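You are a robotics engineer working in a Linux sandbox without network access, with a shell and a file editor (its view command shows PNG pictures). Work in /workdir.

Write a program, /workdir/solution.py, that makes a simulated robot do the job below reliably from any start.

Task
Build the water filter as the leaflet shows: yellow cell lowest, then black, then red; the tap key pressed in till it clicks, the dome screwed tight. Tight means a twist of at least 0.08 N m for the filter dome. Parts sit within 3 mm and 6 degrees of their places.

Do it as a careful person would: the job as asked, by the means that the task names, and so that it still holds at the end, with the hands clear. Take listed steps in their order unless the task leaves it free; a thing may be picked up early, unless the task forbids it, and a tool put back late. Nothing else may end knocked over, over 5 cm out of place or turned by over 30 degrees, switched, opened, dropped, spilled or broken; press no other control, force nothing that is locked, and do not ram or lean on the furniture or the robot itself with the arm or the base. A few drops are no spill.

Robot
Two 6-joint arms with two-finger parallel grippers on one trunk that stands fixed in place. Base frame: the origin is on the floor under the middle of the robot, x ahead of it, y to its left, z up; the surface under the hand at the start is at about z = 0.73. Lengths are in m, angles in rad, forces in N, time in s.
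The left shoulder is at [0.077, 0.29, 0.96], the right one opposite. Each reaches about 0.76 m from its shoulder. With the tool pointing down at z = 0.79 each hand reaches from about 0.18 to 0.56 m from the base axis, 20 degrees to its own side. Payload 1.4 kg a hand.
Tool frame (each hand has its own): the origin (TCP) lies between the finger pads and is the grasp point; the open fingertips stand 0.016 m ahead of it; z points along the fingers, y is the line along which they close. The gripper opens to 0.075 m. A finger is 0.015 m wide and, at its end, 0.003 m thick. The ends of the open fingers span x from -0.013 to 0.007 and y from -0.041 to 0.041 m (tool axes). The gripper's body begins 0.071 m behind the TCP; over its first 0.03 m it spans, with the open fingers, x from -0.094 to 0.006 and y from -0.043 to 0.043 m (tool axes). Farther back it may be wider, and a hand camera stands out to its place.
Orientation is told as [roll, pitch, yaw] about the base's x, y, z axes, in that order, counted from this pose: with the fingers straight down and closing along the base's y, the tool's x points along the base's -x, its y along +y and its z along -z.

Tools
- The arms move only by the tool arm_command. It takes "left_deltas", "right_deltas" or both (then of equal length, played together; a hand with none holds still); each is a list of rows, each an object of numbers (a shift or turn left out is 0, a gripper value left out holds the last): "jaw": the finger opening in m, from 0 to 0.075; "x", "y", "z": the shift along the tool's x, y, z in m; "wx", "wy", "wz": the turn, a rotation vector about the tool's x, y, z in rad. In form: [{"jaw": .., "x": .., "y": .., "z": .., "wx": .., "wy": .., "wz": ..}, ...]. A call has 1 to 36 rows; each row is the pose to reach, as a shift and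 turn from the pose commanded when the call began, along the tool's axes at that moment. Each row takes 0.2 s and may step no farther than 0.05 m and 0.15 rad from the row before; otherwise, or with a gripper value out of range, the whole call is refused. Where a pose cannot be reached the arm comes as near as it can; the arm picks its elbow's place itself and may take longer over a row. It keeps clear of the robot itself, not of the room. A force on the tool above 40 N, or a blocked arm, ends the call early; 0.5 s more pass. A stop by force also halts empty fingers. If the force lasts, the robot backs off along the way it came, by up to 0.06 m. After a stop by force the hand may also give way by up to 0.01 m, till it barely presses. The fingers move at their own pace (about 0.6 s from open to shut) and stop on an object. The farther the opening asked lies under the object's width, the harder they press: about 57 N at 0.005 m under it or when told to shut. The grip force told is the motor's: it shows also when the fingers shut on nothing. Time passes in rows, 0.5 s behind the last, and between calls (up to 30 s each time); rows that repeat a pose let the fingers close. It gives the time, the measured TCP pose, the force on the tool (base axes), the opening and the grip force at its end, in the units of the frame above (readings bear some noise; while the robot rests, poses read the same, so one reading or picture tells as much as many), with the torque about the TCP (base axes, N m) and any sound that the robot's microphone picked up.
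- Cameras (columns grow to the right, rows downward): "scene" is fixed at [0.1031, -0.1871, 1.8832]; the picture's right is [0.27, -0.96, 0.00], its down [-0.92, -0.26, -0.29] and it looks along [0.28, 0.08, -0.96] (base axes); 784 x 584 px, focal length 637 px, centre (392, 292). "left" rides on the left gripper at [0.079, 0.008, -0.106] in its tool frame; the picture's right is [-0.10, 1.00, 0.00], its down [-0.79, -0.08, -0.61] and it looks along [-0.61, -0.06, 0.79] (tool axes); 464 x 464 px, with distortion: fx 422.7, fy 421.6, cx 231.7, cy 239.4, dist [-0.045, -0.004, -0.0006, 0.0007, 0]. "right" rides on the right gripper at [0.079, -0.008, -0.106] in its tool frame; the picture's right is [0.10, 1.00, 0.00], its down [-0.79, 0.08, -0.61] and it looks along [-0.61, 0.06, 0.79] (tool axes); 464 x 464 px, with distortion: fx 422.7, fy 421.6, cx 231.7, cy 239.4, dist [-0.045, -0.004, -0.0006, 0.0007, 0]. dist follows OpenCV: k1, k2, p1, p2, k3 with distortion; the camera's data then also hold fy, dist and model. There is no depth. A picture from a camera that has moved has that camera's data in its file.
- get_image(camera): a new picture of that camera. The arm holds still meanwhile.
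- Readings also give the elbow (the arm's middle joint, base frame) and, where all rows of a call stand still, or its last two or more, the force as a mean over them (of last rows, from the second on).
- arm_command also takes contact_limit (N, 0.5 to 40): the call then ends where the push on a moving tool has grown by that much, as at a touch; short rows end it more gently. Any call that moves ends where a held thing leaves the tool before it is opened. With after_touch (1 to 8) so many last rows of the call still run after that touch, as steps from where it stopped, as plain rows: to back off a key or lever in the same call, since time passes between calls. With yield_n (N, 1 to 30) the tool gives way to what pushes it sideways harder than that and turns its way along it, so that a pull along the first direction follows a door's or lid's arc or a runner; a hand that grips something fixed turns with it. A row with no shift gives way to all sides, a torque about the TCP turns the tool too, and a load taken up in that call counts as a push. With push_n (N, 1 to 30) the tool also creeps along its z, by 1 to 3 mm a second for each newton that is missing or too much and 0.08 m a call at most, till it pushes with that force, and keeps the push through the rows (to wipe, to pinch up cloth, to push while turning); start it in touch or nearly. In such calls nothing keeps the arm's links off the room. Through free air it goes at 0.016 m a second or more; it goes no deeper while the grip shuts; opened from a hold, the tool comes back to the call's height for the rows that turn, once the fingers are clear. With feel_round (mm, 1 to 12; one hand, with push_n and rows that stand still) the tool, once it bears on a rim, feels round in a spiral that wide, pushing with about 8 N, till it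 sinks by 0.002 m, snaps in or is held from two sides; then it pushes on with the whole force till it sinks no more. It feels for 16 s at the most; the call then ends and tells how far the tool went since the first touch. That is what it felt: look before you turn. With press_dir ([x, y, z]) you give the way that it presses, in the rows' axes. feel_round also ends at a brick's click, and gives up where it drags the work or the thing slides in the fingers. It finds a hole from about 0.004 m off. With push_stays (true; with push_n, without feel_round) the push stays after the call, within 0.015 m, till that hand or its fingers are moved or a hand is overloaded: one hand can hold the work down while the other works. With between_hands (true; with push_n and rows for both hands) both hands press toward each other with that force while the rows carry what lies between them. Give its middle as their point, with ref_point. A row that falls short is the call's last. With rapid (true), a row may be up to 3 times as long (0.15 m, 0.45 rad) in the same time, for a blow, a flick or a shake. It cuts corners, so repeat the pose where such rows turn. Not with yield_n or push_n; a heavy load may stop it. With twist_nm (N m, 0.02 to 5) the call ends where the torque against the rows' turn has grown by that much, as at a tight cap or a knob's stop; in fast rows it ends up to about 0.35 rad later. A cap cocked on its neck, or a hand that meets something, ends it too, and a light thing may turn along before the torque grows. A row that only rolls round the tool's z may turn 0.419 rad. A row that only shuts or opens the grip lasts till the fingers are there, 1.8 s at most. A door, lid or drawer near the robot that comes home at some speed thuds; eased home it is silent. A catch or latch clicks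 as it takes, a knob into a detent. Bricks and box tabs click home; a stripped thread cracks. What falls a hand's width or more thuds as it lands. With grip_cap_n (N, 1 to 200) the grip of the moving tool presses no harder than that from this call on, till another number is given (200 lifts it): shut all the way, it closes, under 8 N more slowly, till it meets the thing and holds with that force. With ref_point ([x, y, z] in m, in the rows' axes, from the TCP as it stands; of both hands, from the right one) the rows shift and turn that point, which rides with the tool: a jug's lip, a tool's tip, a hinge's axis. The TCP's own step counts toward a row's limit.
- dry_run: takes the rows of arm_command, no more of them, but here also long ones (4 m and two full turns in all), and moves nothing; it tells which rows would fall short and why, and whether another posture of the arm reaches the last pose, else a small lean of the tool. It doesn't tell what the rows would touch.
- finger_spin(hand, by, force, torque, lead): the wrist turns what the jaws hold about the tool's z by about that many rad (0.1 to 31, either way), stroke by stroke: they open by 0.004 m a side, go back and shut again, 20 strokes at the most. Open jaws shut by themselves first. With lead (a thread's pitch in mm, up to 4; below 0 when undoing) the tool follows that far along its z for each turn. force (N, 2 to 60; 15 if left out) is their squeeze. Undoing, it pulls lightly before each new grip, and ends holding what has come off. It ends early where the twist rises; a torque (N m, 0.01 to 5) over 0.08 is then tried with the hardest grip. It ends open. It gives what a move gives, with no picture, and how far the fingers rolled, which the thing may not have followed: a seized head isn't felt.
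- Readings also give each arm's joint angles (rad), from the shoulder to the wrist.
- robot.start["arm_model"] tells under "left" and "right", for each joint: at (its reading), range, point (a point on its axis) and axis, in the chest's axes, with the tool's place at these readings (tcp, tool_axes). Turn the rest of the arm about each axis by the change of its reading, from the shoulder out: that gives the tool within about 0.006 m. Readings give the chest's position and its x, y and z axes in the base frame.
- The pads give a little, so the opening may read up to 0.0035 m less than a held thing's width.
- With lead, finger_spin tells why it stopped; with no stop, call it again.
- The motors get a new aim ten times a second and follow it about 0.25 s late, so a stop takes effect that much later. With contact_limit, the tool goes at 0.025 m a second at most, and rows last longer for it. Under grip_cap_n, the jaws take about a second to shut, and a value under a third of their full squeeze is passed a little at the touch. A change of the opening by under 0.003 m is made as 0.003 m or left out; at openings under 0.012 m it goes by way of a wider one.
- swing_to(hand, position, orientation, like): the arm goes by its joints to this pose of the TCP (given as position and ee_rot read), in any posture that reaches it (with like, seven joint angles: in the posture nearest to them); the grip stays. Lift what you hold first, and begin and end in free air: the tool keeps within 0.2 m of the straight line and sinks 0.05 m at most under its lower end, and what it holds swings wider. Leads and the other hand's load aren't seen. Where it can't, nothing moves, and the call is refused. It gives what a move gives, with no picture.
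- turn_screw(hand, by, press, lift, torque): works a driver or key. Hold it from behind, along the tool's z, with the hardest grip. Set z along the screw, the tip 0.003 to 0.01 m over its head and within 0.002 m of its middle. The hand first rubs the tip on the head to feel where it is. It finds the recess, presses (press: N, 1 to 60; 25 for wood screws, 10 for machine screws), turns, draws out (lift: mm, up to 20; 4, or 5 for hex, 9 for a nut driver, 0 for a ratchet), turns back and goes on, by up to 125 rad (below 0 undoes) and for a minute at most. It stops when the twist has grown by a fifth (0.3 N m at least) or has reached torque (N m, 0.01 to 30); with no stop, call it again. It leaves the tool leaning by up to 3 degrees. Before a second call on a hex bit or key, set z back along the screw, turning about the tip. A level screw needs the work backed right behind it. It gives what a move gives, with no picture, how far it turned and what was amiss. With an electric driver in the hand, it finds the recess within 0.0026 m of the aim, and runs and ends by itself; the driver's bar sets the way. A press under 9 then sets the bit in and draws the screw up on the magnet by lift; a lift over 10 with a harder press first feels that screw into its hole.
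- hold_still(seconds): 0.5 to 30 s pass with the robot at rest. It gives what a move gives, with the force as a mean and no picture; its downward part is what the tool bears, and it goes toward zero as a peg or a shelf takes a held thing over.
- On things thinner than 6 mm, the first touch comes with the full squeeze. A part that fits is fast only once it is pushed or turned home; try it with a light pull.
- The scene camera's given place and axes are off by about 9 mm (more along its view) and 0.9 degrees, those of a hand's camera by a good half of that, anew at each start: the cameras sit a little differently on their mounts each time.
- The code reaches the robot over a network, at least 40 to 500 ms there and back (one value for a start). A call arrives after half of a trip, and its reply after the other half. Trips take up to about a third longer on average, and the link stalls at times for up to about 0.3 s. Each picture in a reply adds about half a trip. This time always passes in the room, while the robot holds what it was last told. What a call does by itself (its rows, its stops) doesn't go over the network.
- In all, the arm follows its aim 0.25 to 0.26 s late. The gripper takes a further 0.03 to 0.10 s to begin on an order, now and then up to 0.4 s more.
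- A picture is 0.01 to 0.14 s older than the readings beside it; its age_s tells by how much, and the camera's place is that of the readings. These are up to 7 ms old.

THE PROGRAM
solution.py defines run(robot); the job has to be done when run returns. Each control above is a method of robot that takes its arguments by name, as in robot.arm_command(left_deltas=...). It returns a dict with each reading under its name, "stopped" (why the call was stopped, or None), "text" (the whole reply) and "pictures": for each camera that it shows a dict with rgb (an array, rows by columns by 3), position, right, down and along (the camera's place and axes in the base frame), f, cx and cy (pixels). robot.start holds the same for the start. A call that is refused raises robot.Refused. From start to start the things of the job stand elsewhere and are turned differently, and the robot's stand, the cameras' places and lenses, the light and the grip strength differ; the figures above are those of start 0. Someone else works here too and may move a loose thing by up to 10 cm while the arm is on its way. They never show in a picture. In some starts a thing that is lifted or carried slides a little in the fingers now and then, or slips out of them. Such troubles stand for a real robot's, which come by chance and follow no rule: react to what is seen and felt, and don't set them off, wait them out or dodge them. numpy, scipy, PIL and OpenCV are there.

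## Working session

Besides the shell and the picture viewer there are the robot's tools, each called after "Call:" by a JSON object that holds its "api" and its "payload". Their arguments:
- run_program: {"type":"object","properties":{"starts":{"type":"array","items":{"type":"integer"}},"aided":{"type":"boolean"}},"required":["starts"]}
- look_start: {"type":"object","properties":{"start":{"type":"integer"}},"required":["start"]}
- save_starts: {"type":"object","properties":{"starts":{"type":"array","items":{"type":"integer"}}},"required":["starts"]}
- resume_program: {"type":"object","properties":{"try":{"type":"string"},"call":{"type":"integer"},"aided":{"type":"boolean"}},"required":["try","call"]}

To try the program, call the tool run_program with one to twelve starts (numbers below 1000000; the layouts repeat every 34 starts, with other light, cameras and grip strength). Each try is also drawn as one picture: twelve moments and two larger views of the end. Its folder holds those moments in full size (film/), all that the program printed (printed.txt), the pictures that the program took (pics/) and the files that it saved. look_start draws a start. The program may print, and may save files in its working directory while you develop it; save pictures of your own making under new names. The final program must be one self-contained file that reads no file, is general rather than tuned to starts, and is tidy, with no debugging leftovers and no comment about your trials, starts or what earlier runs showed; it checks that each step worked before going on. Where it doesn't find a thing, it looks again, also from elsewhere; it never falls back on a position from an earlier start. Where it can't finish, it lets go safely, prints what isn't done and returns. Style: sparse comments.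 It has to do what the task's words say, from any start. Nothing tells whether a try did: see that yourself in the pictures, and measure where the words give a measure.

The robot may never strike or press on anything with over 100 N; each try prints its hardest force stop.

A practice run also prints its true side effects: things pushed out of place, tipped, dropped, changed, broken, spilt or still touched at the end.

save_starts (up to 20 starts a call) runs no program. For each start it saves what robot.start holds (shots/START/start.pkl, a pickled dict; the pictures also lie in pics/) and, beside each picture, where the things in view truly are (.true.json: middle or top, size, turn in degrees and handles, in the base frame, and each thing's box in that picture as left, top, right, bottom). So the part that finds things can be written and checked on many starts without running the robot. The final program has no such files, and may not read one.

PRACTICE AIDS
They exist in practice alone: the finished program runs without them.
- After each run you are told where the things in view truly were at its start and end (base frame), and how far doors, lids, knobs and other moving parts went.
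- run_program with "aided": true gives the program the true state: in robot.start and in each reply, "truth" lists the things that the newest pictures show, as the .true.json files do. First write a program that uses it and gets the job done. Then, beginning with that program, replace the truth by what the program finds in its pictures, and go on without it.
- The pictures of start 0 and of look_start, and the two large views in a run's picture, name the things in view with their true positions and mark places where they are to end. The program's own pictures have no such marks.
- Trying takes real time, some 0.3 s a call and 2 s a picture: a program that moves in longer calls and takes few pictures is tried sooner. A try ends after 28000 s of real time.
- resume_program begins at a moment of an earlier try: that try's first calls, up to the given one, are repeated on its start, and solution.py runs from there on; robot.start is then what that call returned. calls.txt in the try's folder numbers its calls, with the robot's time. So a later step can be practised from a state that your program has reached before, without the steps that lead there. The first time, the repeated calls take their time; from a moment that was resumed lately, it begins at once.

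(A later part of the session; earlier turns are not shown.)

View /workdir/tmp/s.png

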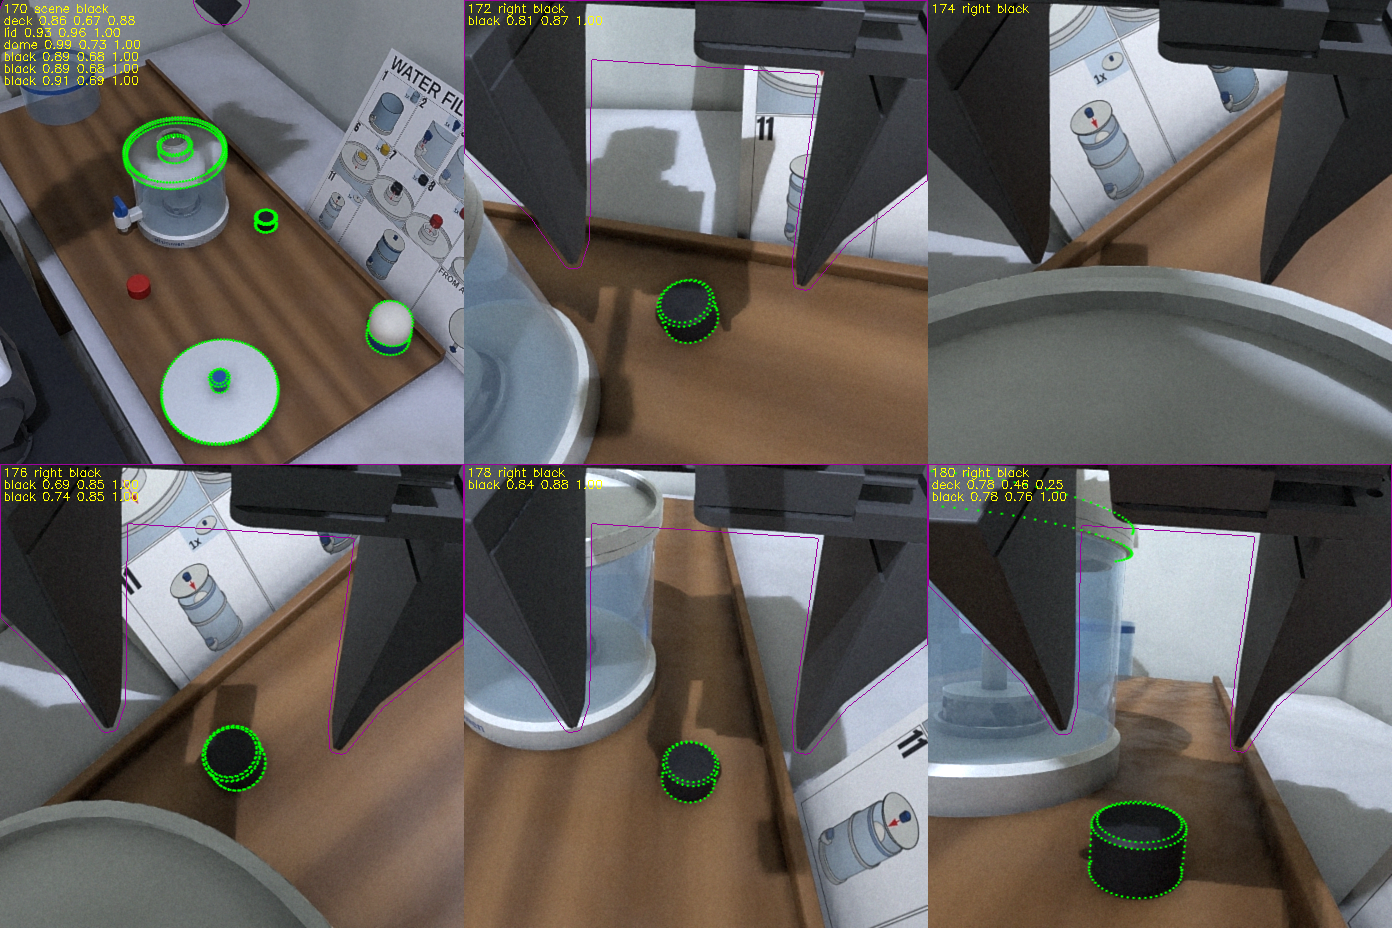

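```bash
cd /workdir && ls && wc -l dev/p*.py && cat dev/p7.py
```

```text
dev
pics
runs
shots
solution.py
start0
tmp
  227 dev/p1.py
  407 dev/p2.py
  263 dev/p3.py
  253 dev/p4.py
  194 dev/p5.py
  236 dev/p6.py
  369 dev/p7.py
 1949 total


# ---------------------------------------------------------------- building the filter

def pressing(force):
    return np.r_[-force * Z, 0, 0, 0]


class Builder(Handler):
    """Does the leaflet's steps."""

    def __init__(self, robot):
        super().__init__(robot)
        self.twists = []

    def seat(self, name, height=None):
        """The part's pose on its base, at its seat's height or another one."""
        base = righted(self.things[STEPS[name].base].pose)
        x, y, _ = apply(base, TAP * (name == "key"))
        return pose([x, y, BOARD + (STEPS[name].seat if height is None else height)], base[:3, :3])

    def renew_stack(self):
        """Lets the next pictures tell afresh where the tank and its parts are, since they may have shifted."""
        T = settled("tank", self.things["tank"].pose)
        tank = self.things["tank"] = Thing("tank", T, doubt_of(2 * MM, 0.3 * MM, 0.004, 0.02))
        for name in self.built:
            self.things[name] = Thing(name, self.seat(name), doubt_of(0.6 * MM, 0.3 * MM, 0.004, 0.05), tank)
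        self.world.adjust(1)

    def review(self):
        """Also finds the tank afresh, by the widest of its parts, if it is gone from its place."""
        shot, view, matches = super().review()
        stack = [name for name in ("tank", *self.built) if name in ("tank", *WATCHED)]
        if "tank" in self.things and not matches.keys() & stack:
            top, tank = self.things[stack[-1]], self.things["tank"]
            shot.screens = []
            guesses = [pose(np.r_[spot, top.pose[2, 3]], top.pose[:3, :3]) for spot in self.world.spots(tank.middle, 0.1)]
            found = shot.find(top.shape, guesses, self.world.seeming_doubt(view, top.pose) + STANDING, 6)
            if convincing(found):
                T = shifted(tank.pose, (found.pose - top.pose)[:3, 3] * [1, 1, 0])
                doubt = doubt_of(3 * MM, 0.3 * MM, 0.004, 0.05)
                yaws = [T @ pose(R=turn(Z * yaw)) for yaw in np.linspace(-0.8, 0.8, 17)]
                turned = shot.find(tank.shape, yaws, doubt, len(yaws))
                self.things["tank"] = Thing("tank", turned.pose if turned.edges else T, doubt)
                self.renew_stack()
        return shot, view, matches

    def rate_puts(self, arm, name, hand, width):
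        goal = self.seat(name, STEPS[name].mouth - entry(name, hand))
        turns = twins(name)[:len(SPINS)]
        return self.rate(arm, [goal @ S @ hand for S in turns], STEPS[name].lift, opening=width + 0.006,
                         ignore=[name] + ["tank"] * (name == "key"), snug=["tank", *self.built])

    def fetch(self, thing):
        """Takes a part in a hold in which it can be set in; tells the arm, or None if there's no such hold."""
        name = thing.name
        if name == "key" and tilt_of(thing.pose) > 0.7:
            return self.fetch_lying_key(thing)
        ways = []
        for rating, arm, hold, twin in self.picks(thing, holds(name)):
            puts = self.rate_puts(arm, name, hold.hand, hold.width)
            ways.append((0.7 * rating + puts.max() + 0.5 * np.isfinite(puts).mean(), arm, hold, twin))
        rating, arm, hold, twin = max(ways, key=lambda way: way[0], default=[-np.inf] * 4)
        if rating == -np.inf:
            return None
        self.pick(thing, arm, hold, twin)
        return arm

    def meeting(self, giver, offered, grip):
        """The best pose in which one hand offers the key and the other takes it with the hold grip."""
        taker, options = giver.other, []
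        offering = self.room(giver, opening=0.013, held=None, alone=True)
        taking = self.room(taker, opening=grip.opening, held=None, alone=True)
        for _ in range(2500):
            R = aim(self.rng.uniform(-1.7, 0.3) * giver.sign, self.rng.uniform(0.3, 1.5)) @ turn(Z * self.rng.uniform(-2, 2))
            hand = pose(self.rng.uniform([0.3, -0.12, 0.94], [0.44, 0.12, 1.06]), R)
            if (offer := giver.solve(hand, 0.2)) is None:
                continue
            for twin in twins("key"):
                T = hand @ offered @ twin @ grip.hand
                take, wait = (taker.solve(shifted(T, -back * T[:3, 2]), 0.15) for back in (0, 0.05))
                if take is not None and wait is not None:
                    a, b = offering.body, taking.body
                    apart = cdist(a.centres(offer[None])[0], b.centres(take[None])[0]) - a.radii[:, None] - b.radii
                    apart[np.ix_(a.tips, b.tips)] = 1
                    free = min(offering.clearance([offer])[0], taking.clearance([take, wait]).min(), 0.04)
                    ease = min(giver.leeway(offer), taker.leeway(take), 0.5)
                    if apart.min() > 0.018 and free > 0.015:
                        options.append((min(apart.min(), 0.035) * 40 + free * 20 + ease, hand, twin))
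            if len(options) > 40:
                break
        return max(options, key=lambda o: o[0], default=None)

    def fetch_lying_key(self, thing):
        """Picks the key up by its stem and hands it over to be held by its paddle."""
        grips = {}
        for arm in self.arms:
            rated = [(self.rate_puts(arm, "key", hold.hand, hold.width).max() - hold.awkward, hold)
                     for hold in holds("key", (0, 0.15, 0.3, 0.45))]
            grips[arm] = max(rated, key=lambda o: o[0])
        for _, giver, hold, twin in self.picks(thing, stem_holds())[:10]:
            rating, grip = grips[giver.other]
            if rating > -np.inf and self.meeting(giver, inverse(hold.hand), grip):
                self.pick(thing, giver, hold, twin)
                self.hand_over(giver, grip)
                return giver.other
        return None

    def hand_over(self, giver, grip):
        taker = giver.other
        self.gauge(giver)
        if not (meeting := self.meeting(giver, giver.held.pose, grip)):
            raise Failed("the hands can't meet")
        _, hand, twin = meeting
        self.travel(giver, giver.solve(hand, 0))

        def before(distance):
            return giver.pose @ giver.held.pose @ twin @ grip.hand @ pose(-Z * distance)

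        taker.jaw = grip.opening + 0.004
        self.travel(taker, taker.solve(before(0.05), 0))
        self.gauge(giver, taker)
        taker.glide(before(0.022))
        self.gauge(giver, taker)
        taker.settle(before(0), -before(0)[:3, 2])
        self.grasp(taker, "key", grip, giver.pose @ giver.held.pose @ twin)
        giver.held = None
        giver.set_jaw(0.034, 4)
        giver.glide(giver.pose @ pose(-Z * 0.05))
        giver.set_jaw(WIDE)
        self.gauge(taker, giver)
        self.park(giver)

    def enter(self, arm, mouth, depth, radius, lean, toward):
        """Lowers the held part into its mouth under a light push; tells by how much it stays short of the depth.

        With a lean, its edge dips in first and leads it to the middle before it is righted.
        """
        hand, dip, bias = inverse(arm.held.pose), radius * abs(lean), toward * 2 * MM * bool(lean)
        tilted = pose(mouth[:3, 3], turn(np.cross(Z, toward) * lean) @ mouth[:3, :3])
        arm.settle(shifted(tilted, Z * (dip + 2.5 * MM) - bias) @ hand)
        sunk = min(dip + 2 * MM, depth)
        stages = [(shifted(tilted, -bias), 3, 0, 0),
                  (shifted(tilted, -bias - Z * MM), 2, 0.2, 1.5),
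                  (shifted(tilted, -Z * sunk / 2), 3, 1, 2),
                  (shifted(mouth, -Z * sunk), math.ceil(abs(lean) / 0.025) + 1, 1, 2.5),
                  (shifted(mouth, -Z * depth), 3 + math.ceil(depth / 0.006), 0, 2.5),
                  (shifted(mouth, -Z * depth), 2, 0, 4)]
        if not lean:
            stages = [(shifted(mouth, -Z * sunk), 4, 0, 0), (shifted(mouth, -Z * sunk), 3, 0, 2), *stages[-2:]]
        postures, pushes, A, push = [], [], arm.pose @ arm.held.pose, np.zeros(6)
        for B, rows, sideways, down in stages:
            B, last, push = shifted(B, arm.offset), push, pressing(down) + np.r_[toward * sideways, 0, 0, 0]
            for share in np.arange(1, rows + 1) / rows:
                postures.append(arm.solve(nudged(A, gap(B, A) * share) @ hand, 0))
                pushes.append(last + (push - last) * share)
            A = B
        if any(q is None for q in postures):
            raise Unreachable
        arm.follow(postures, pushes)
        return (arm.pose @ arm.held.pose)[2, 3] - mouth[2, 3] + depth

    def insert(self, arm):
        """Carries the held part to its mouth and sets it in."""
        name = arm.held.name
        joint = STEPS[name]
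        self.gauge(arm)
        rates = self.rate_puts(arm, name, inverse(arm.held.pose), arm.grip)
        if rates.max() == -np.inf:
            raise Failed(f"the {name} can't be set in as it is held")
        twin, watchers = twins(name)[rates.argmax()], []

        def over(height):
            return self.seat(name, joint.mouth + height) @ twin @ inverse(arm.held.pose)

        def measure(watched):
            """Measures part and mouth together, if need be with the other hand watching. Tells if it sees the tank."""
            if watched and not watchers:
                with contextlib.suppress(Failed):
                    self.watch(arm.other, self.seat(name, joint.mouth)[:3, 3])
                    watchers.append(arm.other)
            self.renew_stack()
            self.gauge(arm, *watchers)
            return any(self.things[base].close_looks for base in ("tank", *self.built))

        self.park(arm.other)
        self.travel(arm, arm.solve(over(joint.lift - entry(name, inverse(arm.held.pose))), 0))
        if not measure(name in WATCHED) and not measure(True):
            raise Failed("the tank is not where it was")
        for angle in (None, 0, math.pi, math.pi / 2, -math.pi / 2):
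            arm.glide(over(0.012), stride=0.012)
            measure(bool(angle))
            depth = entry(name, inverse(arm.held.pose))
            toward = turn(Z * (angle or 0)) @ unit(arm.pose[:3, 0] * [1, 1, 0])
            with contextlib.suppress(Unreachable):
                if self.enter(arm, self.seat(name, joint.mouth) @ twin, depth, joint.radius,
                              0 if angle is None else joint.lean, toward) < min(3 * MM, 0.6 * depth):
                    return twin
        arm.glide(over(0.012), stride=0.012)
        raise Failed(f"the {name} does not go in")

    def press_key(self, arm, twin):
        """Pushes the held key harder and harder, till it clicks."""
        arm.heard = ""
        for force in (6, 9, 11, 12.5, 14, 16, 18, 20):
            q = arm.solve(self.seat("key", (arm.pose @ arm.held.pose)[2, 3] - BOARD) @ twin @ inverse(arm.held.pose), 0)
            arm.follow([arm.q if q is None else q] * 3, pressing(force))
            if clicked := "snap" in arm.heard or "click" in arm.heard:
                break
        arm.follow([arm.q] * 2, pressing(2))
        return clicked

    def proud(self, name):
        """How far a part is seen to stand above its seat."""
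        thing = self.things[name]
        return (thing.middle - apply(self.seat(name), thing.shape.middle))[2]

    def sits(self, name):
        thing, seat = self.things[name], self.seat(name)
        aside = norm((thing.middle - apply(seat, thing.shape.middle))[:2])
        askew = abs(thing.pose[:3, 0] @ seat[:3, 1]) if name == "key" else 0
        captive = name in ("red", "dome")
        slack = 2 if captive else 1
        return (aside < 3 * MM * slack and max(tilt_of(thing.pose), askew) < 0.09 * slack
                and -6 * MM < self.proud(name) < 2.5 * MM * slack + STEPS[name].home * captive)

    def check(self, name, cameras):
        """Tells by sight whether a part that was let go at its seat sits there. If not, it is noted where it is seen."""
        seat = self.seat(name, STEPS["red"].seat if name in SUNK else None)
        for camera in [*cameras, None, None]:
            self.renew_stack()
            part = self.things[name] = Thing(name, seat, doubt_of(2 * MM, 3 * MM, 0.04, 0.06))
            shot, view, matches = self.observe(camera or self.look_at(part.middle, steep=0.7), skip=SUNK)
            if name in SUNK:
                if "sleeve" in matches and self.mouth_is_clear(shot):
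                    return True
                self.world.recognise(shot, view, part)
                self.world.adjust()
            elif part.close_looks and self.sits(name):
                return True
        if not part.close_looks:
            del self.things[name]
        return False

    def mouth_is_clear(self, shot):
        """Whether the sleeve's bare wall shows inside its mouth, so that no cell is stuck there."""
        mouth = self.seat("red", STEPS["red"].mouth)[:3, 3]
        away = unit((mouth - shot.camera[:3, 3]) * [1, 1, 0])
        ways = np.array([turn(Z * angle) @ away for angle in np.linspace(-0.8, 0.8, 9)])
        pixels = shot.pixels(mouth + np.array([0.012 * ways, -0.021 * ways]))
        inside, flange = np.median(sample(shot.tones, pixels), 1)
        red, green, blue = inside - flange
        return shot.unmasked(pixels).mean() > 0.8 and red - blue < 0.6 and green > -1.55

    def recover(self):
        """Gets both hands empty and clear."""
        for arm in self.arms:
            with contextlib.suppress(Failed):
                if not arm.held and arm.jaw < 0.02:
                    arm.set_jaw(0.03)
                if self.room(arm, held=None).clearance([arm.q])[0] < 0.06:
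                    self.back_off(arm, 0.08)
        for arm in sorted(self.arms, key=lambda a: bool(a.held)):
            with contextlib.suppress(Failed):
                if arm.held:
                    self.put_down(arm)
                self.park(arm)

    def fit(self, name, hint):
        if not (arm := next((a for a in self.arms if a.held), None)):
            over_seat = hint is not None and norm((hint - self.seat(name)[:3, 3])[:2]) < 0.09
            if over_seat and name not in SUNK and self.check(name, []):
                return
            if not (thing := self.locate(name, hint)):
                if over_seat and name in SUNK and self.check(name, []):
                    return
                raise Failed(f"the {name} was not found")
            if not (arm := self.fetch(thing)):
                thing.close_looks = 0
                self.relocate(thing)
                raise Failed(f"the {name} had to be set down elsewhere first")
        twin = self.insert(arm)
        clicked = name == "key" and self.press_key(arm, twin)
        self.release(arm, STEPS[name].lift)
        if not (self.check(name, [arm.other if name in WATCHED else arm]) or clicked):
            raise Failed(f"the {name} does not sit right")

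    def do_step(self, name):
        self.let_go_at = None
        for _ in range(8):
            try:
                self.fit(name, self.let_go_at)
                if name == "dome":
                    self.tighten()
                self.built.append(name)
                self.renew_stack()
                return
            except Failed as trouble:
                print(f"{trouble}; trying again")
                if isinstance(trouble, Dropped):
                    self.let_go_at = trouble.place
                self.recover()
        raise Failed(f"the {name} could not be fitted")

    def dome_hand(self, hold, spin):
        return self.seat("dome", STEPS["dome"].seat + STEPS["dome"].home) @ pose(R=turn(Z * spin)) @ hold.hand

    def widest_arc(self):
        """The arm and hold that can turn the dome farthest at a stroke, and the spins that such a stroke runs through."""
        ways, step = [], 2 * math.pi / len(SPINS)
        for arm, hold in itertools.product(self.arms, holds("dome")):
            hands = [self.dome_hand(hold, i * step) for i in range(len(SPINS))]
            rates = np.tile(self.rate(arm, hands, 0.06, opening=WIDE, snug=["dome"]), 2)
            for first, steps in itertools.product(range(len(SPINS)), range(2, 11)):
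                worth = min(rates[first:first + steps + 1].min(), 1.3) + 0.12 * steps - hold.awkward
                ways.append((worth, arm, hold, np.linspace(first + steps, first, 4 * steps + 1) * step))
        worth, *way = max(ways, key=lambda way: way[0])
        if worth == -np.inf:
            raise Failed("the dome can't be turned from anywhere")
        return way

    def stroke(self, arm, hold, spins, push):
        """Turns the dome through the spins, and the open hand back. Tells whether the twist has risen to tight."""
        arm.settle(self.dome_hand(hold, spins[0]))
        postures = [arm.solve(self.dome_hand(hold, spin), 0) for spin in spins]
        if any(q is None for q in postures):
            raise Unreachable
        self.pinch(arm, "dome", hold)
        for done in range(5, len(postures) + 1, 4):
            stopped = arm.follow(postures[done - 4:done], pressing(push))
            self.twists.append(arm.twist)
            if (tight := np.mean(self.twists[-3:]) > np.median(self.twists[:40]) + TIGHT) or stopped:
                break
        arm.set_jaw(WIDE, 4)
        arm.follow(postures[:done][::-2])
        return tight

    def tighten(self):
        """Screws the dome down. Pressing on it keeps the loose deck from turning along till the dome is tight."""
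        arm, hold, spins = self.widest_arc()
        self.park(arm.other)
        arm.jaw = WIDE
        self.travel(arm, arm.solve(shifted(self.dome_hand(hold, spins[0]), 0.04 * Z), 0))
        tight, push = False, 7
        for _ in range(math.ceil(22 / np.ptp(spins))):
            self.renew_stack()
            dome = self.things["dome"] = Thing("dome", self.seat("dome", self.things["dome"].pose[2, 3] - BOARD),
                                               doubt_of(0.6 * MM, 3 * MM, 0.01, 0.05), self.things["tank"])
            self.observe(arm)
            down = dome.close_looks and self.proud("dome") < 0.4 * STEPS["dome"].home
            if tight and down:
                return self.back_off(arm, 0.06)
            tight = self.stroke(arm, hold, spins, push)
            push = min(push + 0.7 * bool(down), 11)
        raise Failed("the dome is not tight yet")

    def build(self):
        self.survey()
        for name in STEPS:
            self.do_step(name)


def run(robot):
    builder = Builder(robot)
    try:
        builder.build()
    except Failed as trouble:
        print(f"Stopped: {trouble}. Not done: {', '.join(name for name in STEPS if name not in builder.built)}.")
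    builder.recover()
```

```bash
cd /workdir && cat dev/p6.py
```

```text
# ---------------------------------------------------------------- how the parts are held and joined

class Joint:
    """How a part is held and where it goes, in millimetres.

    The fingers close at the height grip, aside from the axis, where the part has that width. Its bottom meets
    its base at mouth above the board, sits at seat, and comes straight down by lift; the last of the way, home,
    takes pressing or screwing. Where it misses, its edge (of that radius) is dipped in at a lean.
    """

    def __init__(self, base, grip, width, mouth, seat, lift, radius, lean, aside=0, home=0):
        self.base, self.lean = base, lean
        self.grip, self.width, self.mouth, self.seat, self.lift, self.radius, self.aside, self.home = \
            np.array([grip, width, mouth, seat, lift, radius, aside, home]) * MM


STEPS = {
    "key": Joint("tank", 31, 7.6, 57.5, 42, 45, 6.6, 0.25, home=6),
    "case": Joint("tank", 39, 14, 25.5, 22, 125, 27.3, 0.05),
    "deck": Joint("tank", 22.5, 50, 125, 117, 35, 66, 0.05),
    "sleeve": Joint("deck", 61.5, 49, 143.5, 91.2, 75, 20.6, 0.11),
    "yellow": Joint("sleeve", 16, 33, 156.2, 96, 38, 16.5, 0.13),
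    "black": Joint("sleeve", 16, 33, 156.2, 116, 38, 16.5, 0.13),
    "red": Joint("sleeve", 16, 33, 156.2, 136, 38, 16.5, 0.13),
    "dome": Joint("deck", 17, 58, 156.2, 136.2, 60, 24.6, -0.09, home=6.3),
    "ring": Joint("deck", 67, 3.5, 137.5, 129.8, 85, 70, 0.05, aside=68.2),
    "lid": Joint("ring", 30, 25, 214.8, 206.8, 35, 66, 0.05),
}
TIGHT = 0.08
SUNK = ("yellow", "black")
WATCHED = ("deck", "ring", "lid")
TAP = np.array([-0.1, 0, 0])
SPINS = [pose(R=turn(Z * a * math.pi / 12)) for a in range(24)]
FINGERTIPS = np.array([[5.5, 0, 16], [-5, 0, 16], [-15.8, 0, 3.8]]) * MM


class Hold:
    """A way to hold a part: fingers turned by R close on its point centre, where it has that width."""

    def __init__(self, centre, R, width, awkward):
        self.hand = pose(centre - R @ [-MM, 0, 11 * MM], R)
        self.width, self.awkward = width, awkward
        self.opening = min(width + (0.024 if width > 0.02 else 0.018), WIDE)


def holds(name, pitches=np.arange(0, 0.8, 0.125)):
    joint = STEPS[name]
    return [Hold(Z * joint.grip + Y * aside, aim(math.pi / 2 * (name == "key"), pitch), joint.width, 0.6 * abs(pitch))
            for pitch in pitches for aside in {joint.aside, -joint.aside}]


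def stem_holds(leans=(0, 0.2, 0.4, 0.6)):
    """Holds across the key's stem, which leave its paddle free for the other hand."""
    return [Hold(Z * (6 if flip > 0 else 3.5) * MM,
                 turn(Z * roll) @ turn(-Y * (lean + 0.4 * (flip < 0))) @ np.array([[0, 0, 1], [0, -flip, 0], [flip, 0, 0]]),
                 0.014, 0.8 * abs(roll) + 0.3 * abs(lean) + 0.2 * (flip < 0))
            for flip, lean, roll in itertools.product((1, -1), leans, (0, -0.2, 0.2, -0.4, 0.4))]


def twins(name):
    """The turns that leave a part looking the same."""
    if name == "key":
        return SPINS[::12]
    return SPINS + [S @ pose(Z * 0.02, turn(X * math.pi)) for S in SPINS if name in CELLS]


def upward(hand):
    """The steepest way up that lies between the fingers."""
    return unit(Z - hand[:3, 1] * hand[2, 1])


def entry(name, hand):
    """How far a part goes into its mouth before it is let go; hand is the tool's pose in the part's frame."""
    joint = STEPS[name]
    if name in CELLS:
        return apply(hand, FINGERTIPS)[:, 2].min() - 1.5 * MM
    return joint.mouth - joint.seat - joint.home


class Handler(Rig):
    """Picks parts up and puts them down."""

    SNUG = np.diag(np.array([0.8 * MM, 0.3 * MM, 0.8 * MM, 0.008, 0.02, 0.008]) ** 2)
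    LOOSE = np.diag(np.array([4 * MM, 0.4 * MM, 4 * MM, 0.015, 0.04, 0.015]) ** 2)

    def rate(self, arm, hands, rise, **room):
        """How well the arm can come down by rise to each of the tool poses; minus infinity where it can't."""
        ways = {}
        for i, T in enumerate(hands):
            if T[2, 2] < 0.2 and (low := arm.solve(T, 0.06)) is not None:
                if (high := arm.solve(shifted(T, upward(T) * rise), 0.06)) is not None:
                    ways[i] = [low, (low + high) / 2, high]
        rates = np.full(len(hands), -np.inf)
        if ways:
            q = np.array(list(ways.values()))
            free = self.room(arm, alone=True, held=None, **room).clearance(q.reshape(-1, 6)).reshape(-1, 3).min(1)
            leeway = np.minimum(q - arm.LOW, arm.HIGH - q).min((1, 2))
            ease = (np.minimum(free / 0.015, 1) + 0.7 * np.minimum(leeway / 0.35, 1) + 0.6 * np.minimum(q[:, 0, 2] - 1.1, 0)
                    - 0.15 * abs(q[:, 0, 4] - math.pi / 2) - 0.08 * abs(q[:, 0, 5]))
            rates[list(ways)] = np.where(free > 2 * MM, ease, -np.inf)
        return rates

    def standoff(self, name):
        return SHAPES[name].height - STEPS[name].grip + 0.035

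    def picks(self, thing, options):
        """The ways to pick a thing up with one of the holds, the best first: rating, arm, hold and twin."""
        found, turns = [], twins(thing.name)
        for arm, hold in itertools.product(self.arms, options):
            rates = self.rate(arm, [thing.pose @ S @ hold.hand for S in turns], self.standoff(thing.name),
                              opening=hold.opening, snug=[thing.name])
            if rates.max() > -np.inf:
                found.append((rates.max() - hold.awkward, arm, hold, turns[rates.argmax()]))
        return sorted(found, key=lambda way: -way[0])

    def pick(self, thing, arm, hold, twin):
        name = thing.name
        self.park(arm.other)
        arm.jaw = hold.opening
        hand = thing.pose @ twin @ hold.hand
        self.travel(arm, arm.solve(shifted(hand, upward(hand) * self.standoff(name)), 0))
        shot, _, matches = self.observe(arm)
        thing.close_looks = 0
        if name not in matches and shot.in_view(thing.shape, thing.pose) > 0.4:
            raise Failed(f"the {name} is not where it was")
        hand = thing.pose @ twin @ hold.hand
        arm.settle(hand, upward(hand), 1.8 * MM)
        self.grasp(arm, name, hold, thing.pose @ twin)
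        del self.things[name]
        arm.glide(shifted(hand, 0.03 * Z), stride=0.012)

    def pinch(self, arm, name, hold):
        arm.set_jaw(0, 5)
        if abs(arm.opening + 1.2 * MM - hold.width) > 2.8 * MM:
            arm.set_jaw(hold.opening)
            raise Failed(f"the {name} did not come to lie well in the fingers")

    def grasp(self, arm, name, hold, T):
        """Closes the fingers on a part that has the pose T, which centres it and squares it between them."""
        self.pinch(arm, name, hold)
        planned = inverse(hold.hand)
        miss = gap(inverse(arm.pose) @ T, planned)
        arm.held, arm.grip = Thing(name, nudged(planned, miss * [1, 0, 1, 0, 1, 0]), self.SNUG), arm.opening

    def gauge(self, arm, *others):
        """Measures the held part, which may have slid, and what is around it: by its own camera and the others'."""
        held, hand = arm.held, arm.pose
        shot, view = self.snap(arm)
        self.world.screen(shot)
        L, pads = both(hand[:3, :3]) @ lever(held.assumed[:3, 3] - 0.01 * Z), pose(0.01 * Z)
        snug, loose = L @ self.SNUG @ L.T, L @ self.LOOSE @ L.T
        noise = np.diag(World.FIT_NOISE ** 2) * 4
        swings = [pads @ pose(R=turn(Y * angle)) @ inverse(pads) for angle in np.linspace(-0.3, 0.3, 9)]
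        stayed = shot.find(held.shape, [hand @ held.assumed], 2 * snug + noise)
        moved = shot.find(held.shape, [hand @ swing @ held.assumed for swing in swings], loose + noise, len(swings))
        if slid := convincing(moved) and moved.edges > stayed.edges + 0.08:
            held.assumed = inverse(hand) @ moved.pose
        part = Thing(held.name, hand @ held.assumed, snug if convincing(stayed) and not slid else loose)
        self.things[held.name] = part
        self.world.recognise_all(shot, view)
        for other in others:
            self.observe(other)
        del self.things[held.name]
        held.pose = inverse(arm.pose) @ part.pose
        return part.close_looks

    def release(self, arm, rise):
        held, arm.held = arm.held, None
        T = arm.pose @ held.pose
        self.let_go_at = T[:3, 3]
        arm.set_jaw(arm.grip + (0.007 if held.name == "key" else 0.014), 4)
        self.things[held.name] = Thing(held.name, T, doubt_of(2 * MM, 3 * MM, 0.04, 0.04))
        self.back_off(arm, rise)

    def back_off(self, arm, rise):
        """Raises the hand by as much of rise as it can reach."""
        hand = arm.pose
        for share in (1, 0.7, 0.4, 0.2):
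            with contextlib.suppress(Unreachable):
                arm.glide(shifted(hand, upward(hand) * rise * share), stride=0.012)
                return

    def free_spots(self, name, arm):
        """Roomy places on the board that suit the arm, the best first."""
        grid = np.array(list(itertools.product(np.arange(-0.16, 0.11, 0.025), np.arange(-0.38, 0.39, 0.025))))
        girth = SHAPES[name].radius
        grid = grid[(grid[:, 0] > girth - 0.19) & (grid[:, 0] < 0.13 - girth) & (abs(grid[:, 1]) < 0.42 - girth)]
        grid = grid + self.world.middle
        room = np.min([norm(grid - t.middle[:2]) - t.shape.radius - girth for t in self.things.values() if t.name != name], 0)
        worth = np.minimum(room, 0.06) - 0.12 * norm(grid - [0.4, 0.24 * arm.sign])
        spots = []
        for i in np.argsort(-worth):
            if room[i] > 0.008 and all(norm(grid[i] - spot) > 0.06 for spot in spots):
                spots.append(grid[i])
        return spots[:5]

    def landing(self, arm, name, hand, opening):
        """The best way to put a part down on the board, held at hand: its rating and the part's pose."""
        best = (-np.inf, None)
        for rank, spot in enumerate(self.free_spots(name, arm)):
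            for tilt in 0, -0.3, 0.3, -0.6, 0.6, -1.57, 1.57:
                R = turn(Y * tilt) @ (LYING_KEY if name == "key" else np.eye(3))
                poses = [resting(SHAPES[name], spot, S[:3, :3] @ R) for S in SPINS]
                rates = self.rate(arm, [T @ hand for T in poses], 0.04, opening=opening, ignore=[name], snug=[name])
                rates = rates - 0.1 * rank - 1.5 * abs(tilt)
                if name == "key":
                    rates = rates + [T[:2, 2] @ unit([0.06, 0.3 * arm.sign] - spot) for T in poses]
                best = max(best, (rates.max(), poses[rates.argmax()]), key=lambda way: way[0])
                if rates.max() > 1:
                    return best
        return best

    def put_down(self, arm):
        name, hand = arm.held.name, inverse(arm.held.pose)
        rating, T = self.landing(arm, name, hand, arm.grip + 0.014)
        if rating == -np.inf:
            raise Failed(f"there is no place to put the {name} down")
        self.travel(arm, arm.solve(shifted(T @ hand, 0.04 * Z), 0))
        self.gauge(arm)
        arm.follow(arm.line(T @ inverse(arm.held.pose), stride=0.008))
        arm.follow([arm.q] * 3, np.r_[-1.5 * Z, 0, 0, 0])
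        self.release(arm, self.standoff(name))

    def relocate(self, thing):
        """Sets a part that can't be taken to its seat as it lies onto a better place, and more upright."""
        name = thing.name
        options = stem_holds(np.arange(-1, 1.1, 0.25)) if name == "key" else holds(name, np.arange(-2.4, 2.5, 0.2))
        ways = [(rating + self.landing(arm, name, hold.hand, hold.width + 0.014)[0], arm, hold, twin)
                for rating, arm, hold, twin in self.picks(thing, options)[:12]]
        rating, arm, hold, twin = max(ways, key=lambda way: way[0], default=[-np.inf] * 4)
        if rating == -np.inf:
            raise Failed(f"the {name} lies where it can't be taken")
        self.pick(thing, arm, hold, twin)
        self.put_down(arm)
```

```bash
cd /workdir && cat dev/p5.py
```

```text
# ---------------------------------------------------------------- looking and reaching

class Rig:
    """Both arms and their cameras, with what is known of the room."""

    def __init__(self, robot):
        self.robot, self.rng = robot, np.random.default_rng(0)
        self.left, self.right = self.arms = [Arm(robot, side) for side in ("left", "right")]
        self.left.other, self.right.other = self.right, self.left
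        scene = robot.start["pictures"]["scene"]
        u, _, v = np.linalg.svd(np.c_[scene["right"], scene["down"], scene["along"]])
        self.world = World(self.arms, pose(scene["position"], u @ v))
        self.things = self.world.things
        self.margin, self.built, self.let_go_at = 0.03, [], None
        self.parking = {arm: self.out_of_view(arm) for arm in self.arms}

    def out_of_view(self, arm):
        """A posture on the arm's own side in which it hides little of the work top from the scene camera."""
        ready = np.array([0, -0.15, 1.85, 1.35, math.pi / 2, 0])
        postures = ready + self.rng.uniform([-0.9, -0.9, -0.8, -0.8, 0, 0], [0.1, 0.2, 0.9, 0.1, 0, 0], (500, 6))
        room = self.room(arm, alone=True)
        x, _, z = room.body.centres(postures)[:, Body.WRIST].T
        postures = postures[(room.clearance(postures) > 0.04) & (x > 0.15) & (abs(z - 1.29) < 0.15)]
        eye = self.world.scene[:3, 3]
        rays = unit(np.array(list(itertools.product(np.arange(0.26, 0.68, 0.05), np.arange(-0.44, 0.5, 0.05), [0.77]))) - eye)
        balls = room.body.centres(postures) - eye
        hidden = ((balls ** 2).sum(2)[..., None] - (balls @ rays.T) ** 2 < (room.body.radii[:, None] + 0.02) ** 2).any(1)
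        return postures[np.argmin(hidden.mean(1) + 0.025 * norm(postures - ready))]

    def room(self, arm, **options):
        return Room(self.world, arm, **{"held": arm.held, **options})

    def travel(self, arm, goal, **options):
        """Takes a free way to a posture. Fingers that are to open wait with it while they are near something."""
        if goal is None:
            raise Unreachable
        room = self.room(arm, **options)
        postures = paced(arm, room.route(goal, self.margin, self.rng))
        legs = [(arm.jaw, postures)]
        if arm.jaw > arm.opening + 3 * MM and (cramped := (room.clearance([arm.q, *postures]) > 0.01).argmax()):
            legs = [(arm.opening, postures[:cramped]), (arm.jaw, postures[cramped:] + [goal] * 2)]
        for jaw, leg in legs:
            arm.jaw = jaw
            if arm.follow(leg):
                raise Failed("the arm was stopped on its way")
        arm.offset = np.zeros(3)

    def park(self, arm):
        if abs(self.parking[arm] - arm.q).max() > 0.1:
            self.travel(arm, self.parking[arm], wary=True)

    def snap(self, arm=None):
        """A new picture from an arm's camera or the scene camera, with the fingers masked."""
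        name = arm.side if arm else "scene"
        picture = self.robot.get_image(camera=name)["pictures"][name]
        view = View(arm, arm.q.copy(), arm.way.copy()) if arm else View()
        shot = Shot(picture, self.world.camera(view)[0])
        if arm:
            if arm.opening > 0.06 and not arm.held and self.world.finger_sightings(arm) < 4:
                self.world.see_fingers(shot, view, arm.opening)
            shot.mask_fingers(shot.camera @ inverse(arm.mount()), arm.opening)
        for other in self.arms:
            if other is not arm:
                body = Body(other, other.opening)
                shot.mask_balls(body.centres(other.q[None])[0][~body.tips], body.radii[~body.tips])
                if shot.depth(other.pose[:3, 3]) > 0.1:
                    shot.mask_fingers(other.pose, other.opening, own=False)
        return shot, view

    def observe(self, arm=None, skip=()):
        shot, view = self.snap(arm)
        return shot, view, self.world.recognise_all(shot, view, skip)

    def view(self, arm, point, distances, liking, count=500, margin=0.02):
        """Moves a free hand to the best-liked posture from which its camera sees the point beside the fingertips."""
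        sight = unit(arm.camera_rest[:3, :3] @ [0, -0.2, 1])
        azimuth = math.atan2(point[1] - 0.3 * arm.sign, point[0] - 0.06)
        arm.jaw, options = WIDE, []
        for _ in range(count):
            R = aim(azimuth + self.rng.uniform(-1.5, 1.5), self.rng.uniform(-0.6, 0.8)) @ turn(X * self.rng.uniform(-0.3, 0.3))
            T = pose(point - R @ (arm.camera_rest[:3, 3] + sight * self.rng.uniform(*distances)), R)
            if (q := arm.solve(T, 0.15)) is not None:
                options.append((liking(q, apply(T, arm.camera_rest[:3, 3])) - 0.3 * norm(q - arm.q), q))
        if options:
            free = self.room(arm, wary=True).clearance([q for _, q in options]) > max(self.margin + 0.005, margin)
            options = sorted(itertools.compress(options, free), key=lambda option: -option[0])
        for _, q in options[:12:4]:
            with contextlib.suppress(Failed):
                return self.travel(arm, q, wary=True)
        raise Failed("no place to look from")

    def survey(self):
        """Finds the parts, and calibrates each arm by seeing them from several postures."""
        for arm in self.arms:
            self.park(arm)
        self.world.discover(*self.snap())
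        for arm in self.arms:
            visited = []

            def novelty(q, eye):
                return min([norm((q - other) * [0.5, 0.5, 0.5, 1, 1, 1]) for other in visited], default=0)

            for offset in (0.3, 0.33, 0.18, 0.18, 0.02, 0.02, 0.0):
                shot, view, _ = self.observe(arm)
                self.world.discover(shot, view)
                visited.append(arm.q)
                point = np.r_[self.world.middle + [-0.04, offset * arm.sign], 0.78]
                with contextlib.suppress(Failed):
                    self.view(arm, point, (0.25, 0.38), novelty, 300)
            self.observe(arm)
            self.park(arm)
        self.margin = 0.015
        for name in SHAPES:
            if name not in self.things or not self.things[name].close_looks:
                if not self.locate(name) and name == "tank":
                    raise Failed("the tank was not found")

    def review(self):
        """Checks in a scene picture that the loose parts are where they were, and finds those that aren't."""
        for arm in self.arms:
            self.park(arm)
        shot, view, matches = self.observe()
        lost = {name: self.things.pop(name) for name, thing in list(self.things.items())
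                if name not in [*matches, "tank", *self.built] and shot.in_view(thing.shape, thing.pose) > 0.5}
        self.world.discover(shot, view)
        for name, thing in lost.items():
            thing.close_looks = 0
            self.things.setdefault(name, thing)
        return shot, view, matches

    def look_at(self, point, unlike=None, steep=0.8):
        """Brings a free hand's camera close to a point, if need be so that it sees it along another line of sight."""
        def liking(q, eye):
            sight = unit(point - eye)
            return 4 * min(-sight[2] - steep, 0) + (0 if unlike is None else 4 * min(norm(sight - unlike), 0.7))

        for arm in sorted((a for a in self.arms if not a.held), key=lambda a: -a.sign * point[1]):
            with contextlib.suppress(Failed):
                self.park(arm.other)
                self.view(arm, point, (0.19, 0.28), liking)
                return arm
        raise Failed("no place to look from")

    def watch(self, arm, point):
        """Brings the free arm's camera to where it sees a point from the side, past the other arm."""
        body = Body(arm.other, arm.other.opening)
        balls = body.centres(arm.other.q[None])[0][~body.tips]

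        def liking(q, eye):
            past = (cdist(np.linspace(eye, point, 12), balls) - body.radii[~body.tips]).min()
            return 40 * min(past, 0.05) - 3 * abs(unit(eye - point)[2] - 0.45)

        self.view(arm, point, (0.26, 0.34), liking, 900, 0.045)

    def inspect(self, name, place):
        """Looks closely for a part around a place, however it lies, and confirms it from a second side."""
        shot, view, _ = self.observe(self.look_at(place), skip=[name])
        self.things.pop(name, None)
        self.world.screen(shot)
        spots = self.world.spots(place, 0.1)
        match, anyhow = self.world.seek(shot, view, name, spots), False
        if not plain(match) or match.edges < 0.75:
            if (odd := self.world.seek(shot, view, name, spots, anyhow=True)).quality > match.quality + 0.08:
                match, anyhow = odd, True
        if not convincing(match):
            return False
        self.world.adopt(shot, view, name, match, anyhow)
        middle = self.things[name].middle
        if name not in self.observe(self.look_at(middle, unit(middle - shot.camera[:3, 3])))[2]:
            del self.things[name]
        return name in self.things

    def locate(self, name, hint=None):
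        """A loose part as seen from close by; looks wider and wider while it isn't found."""
        shot, view, _ = self.review()
        if name in self.things and self.things[name].close_looks:
            return self.things[name]

        def places():
            if name in self.things:
                yield self.things[name].middle
            if convincing(match := self.world.seek(shot, view, name, self.world.spots(), anyhow=True)):
                yield apply(match.pose, SHAPES[name].middle)
            if hint is not None:
                yield np.r_[hint[:2], BOARD]
            for aside, ahead in itertools.product((-0.14, -0.3, -0.46, 0.0, 0.16, 0.32), (-0.12, 0.06)):
                yield np.r_[self.world.middle + [ahead, aside], BOARD]

        for place in places():
            with contextlib.suppress(Failed):
                if self.inspect(name, place):
                    return self.things[name]
        return None
```

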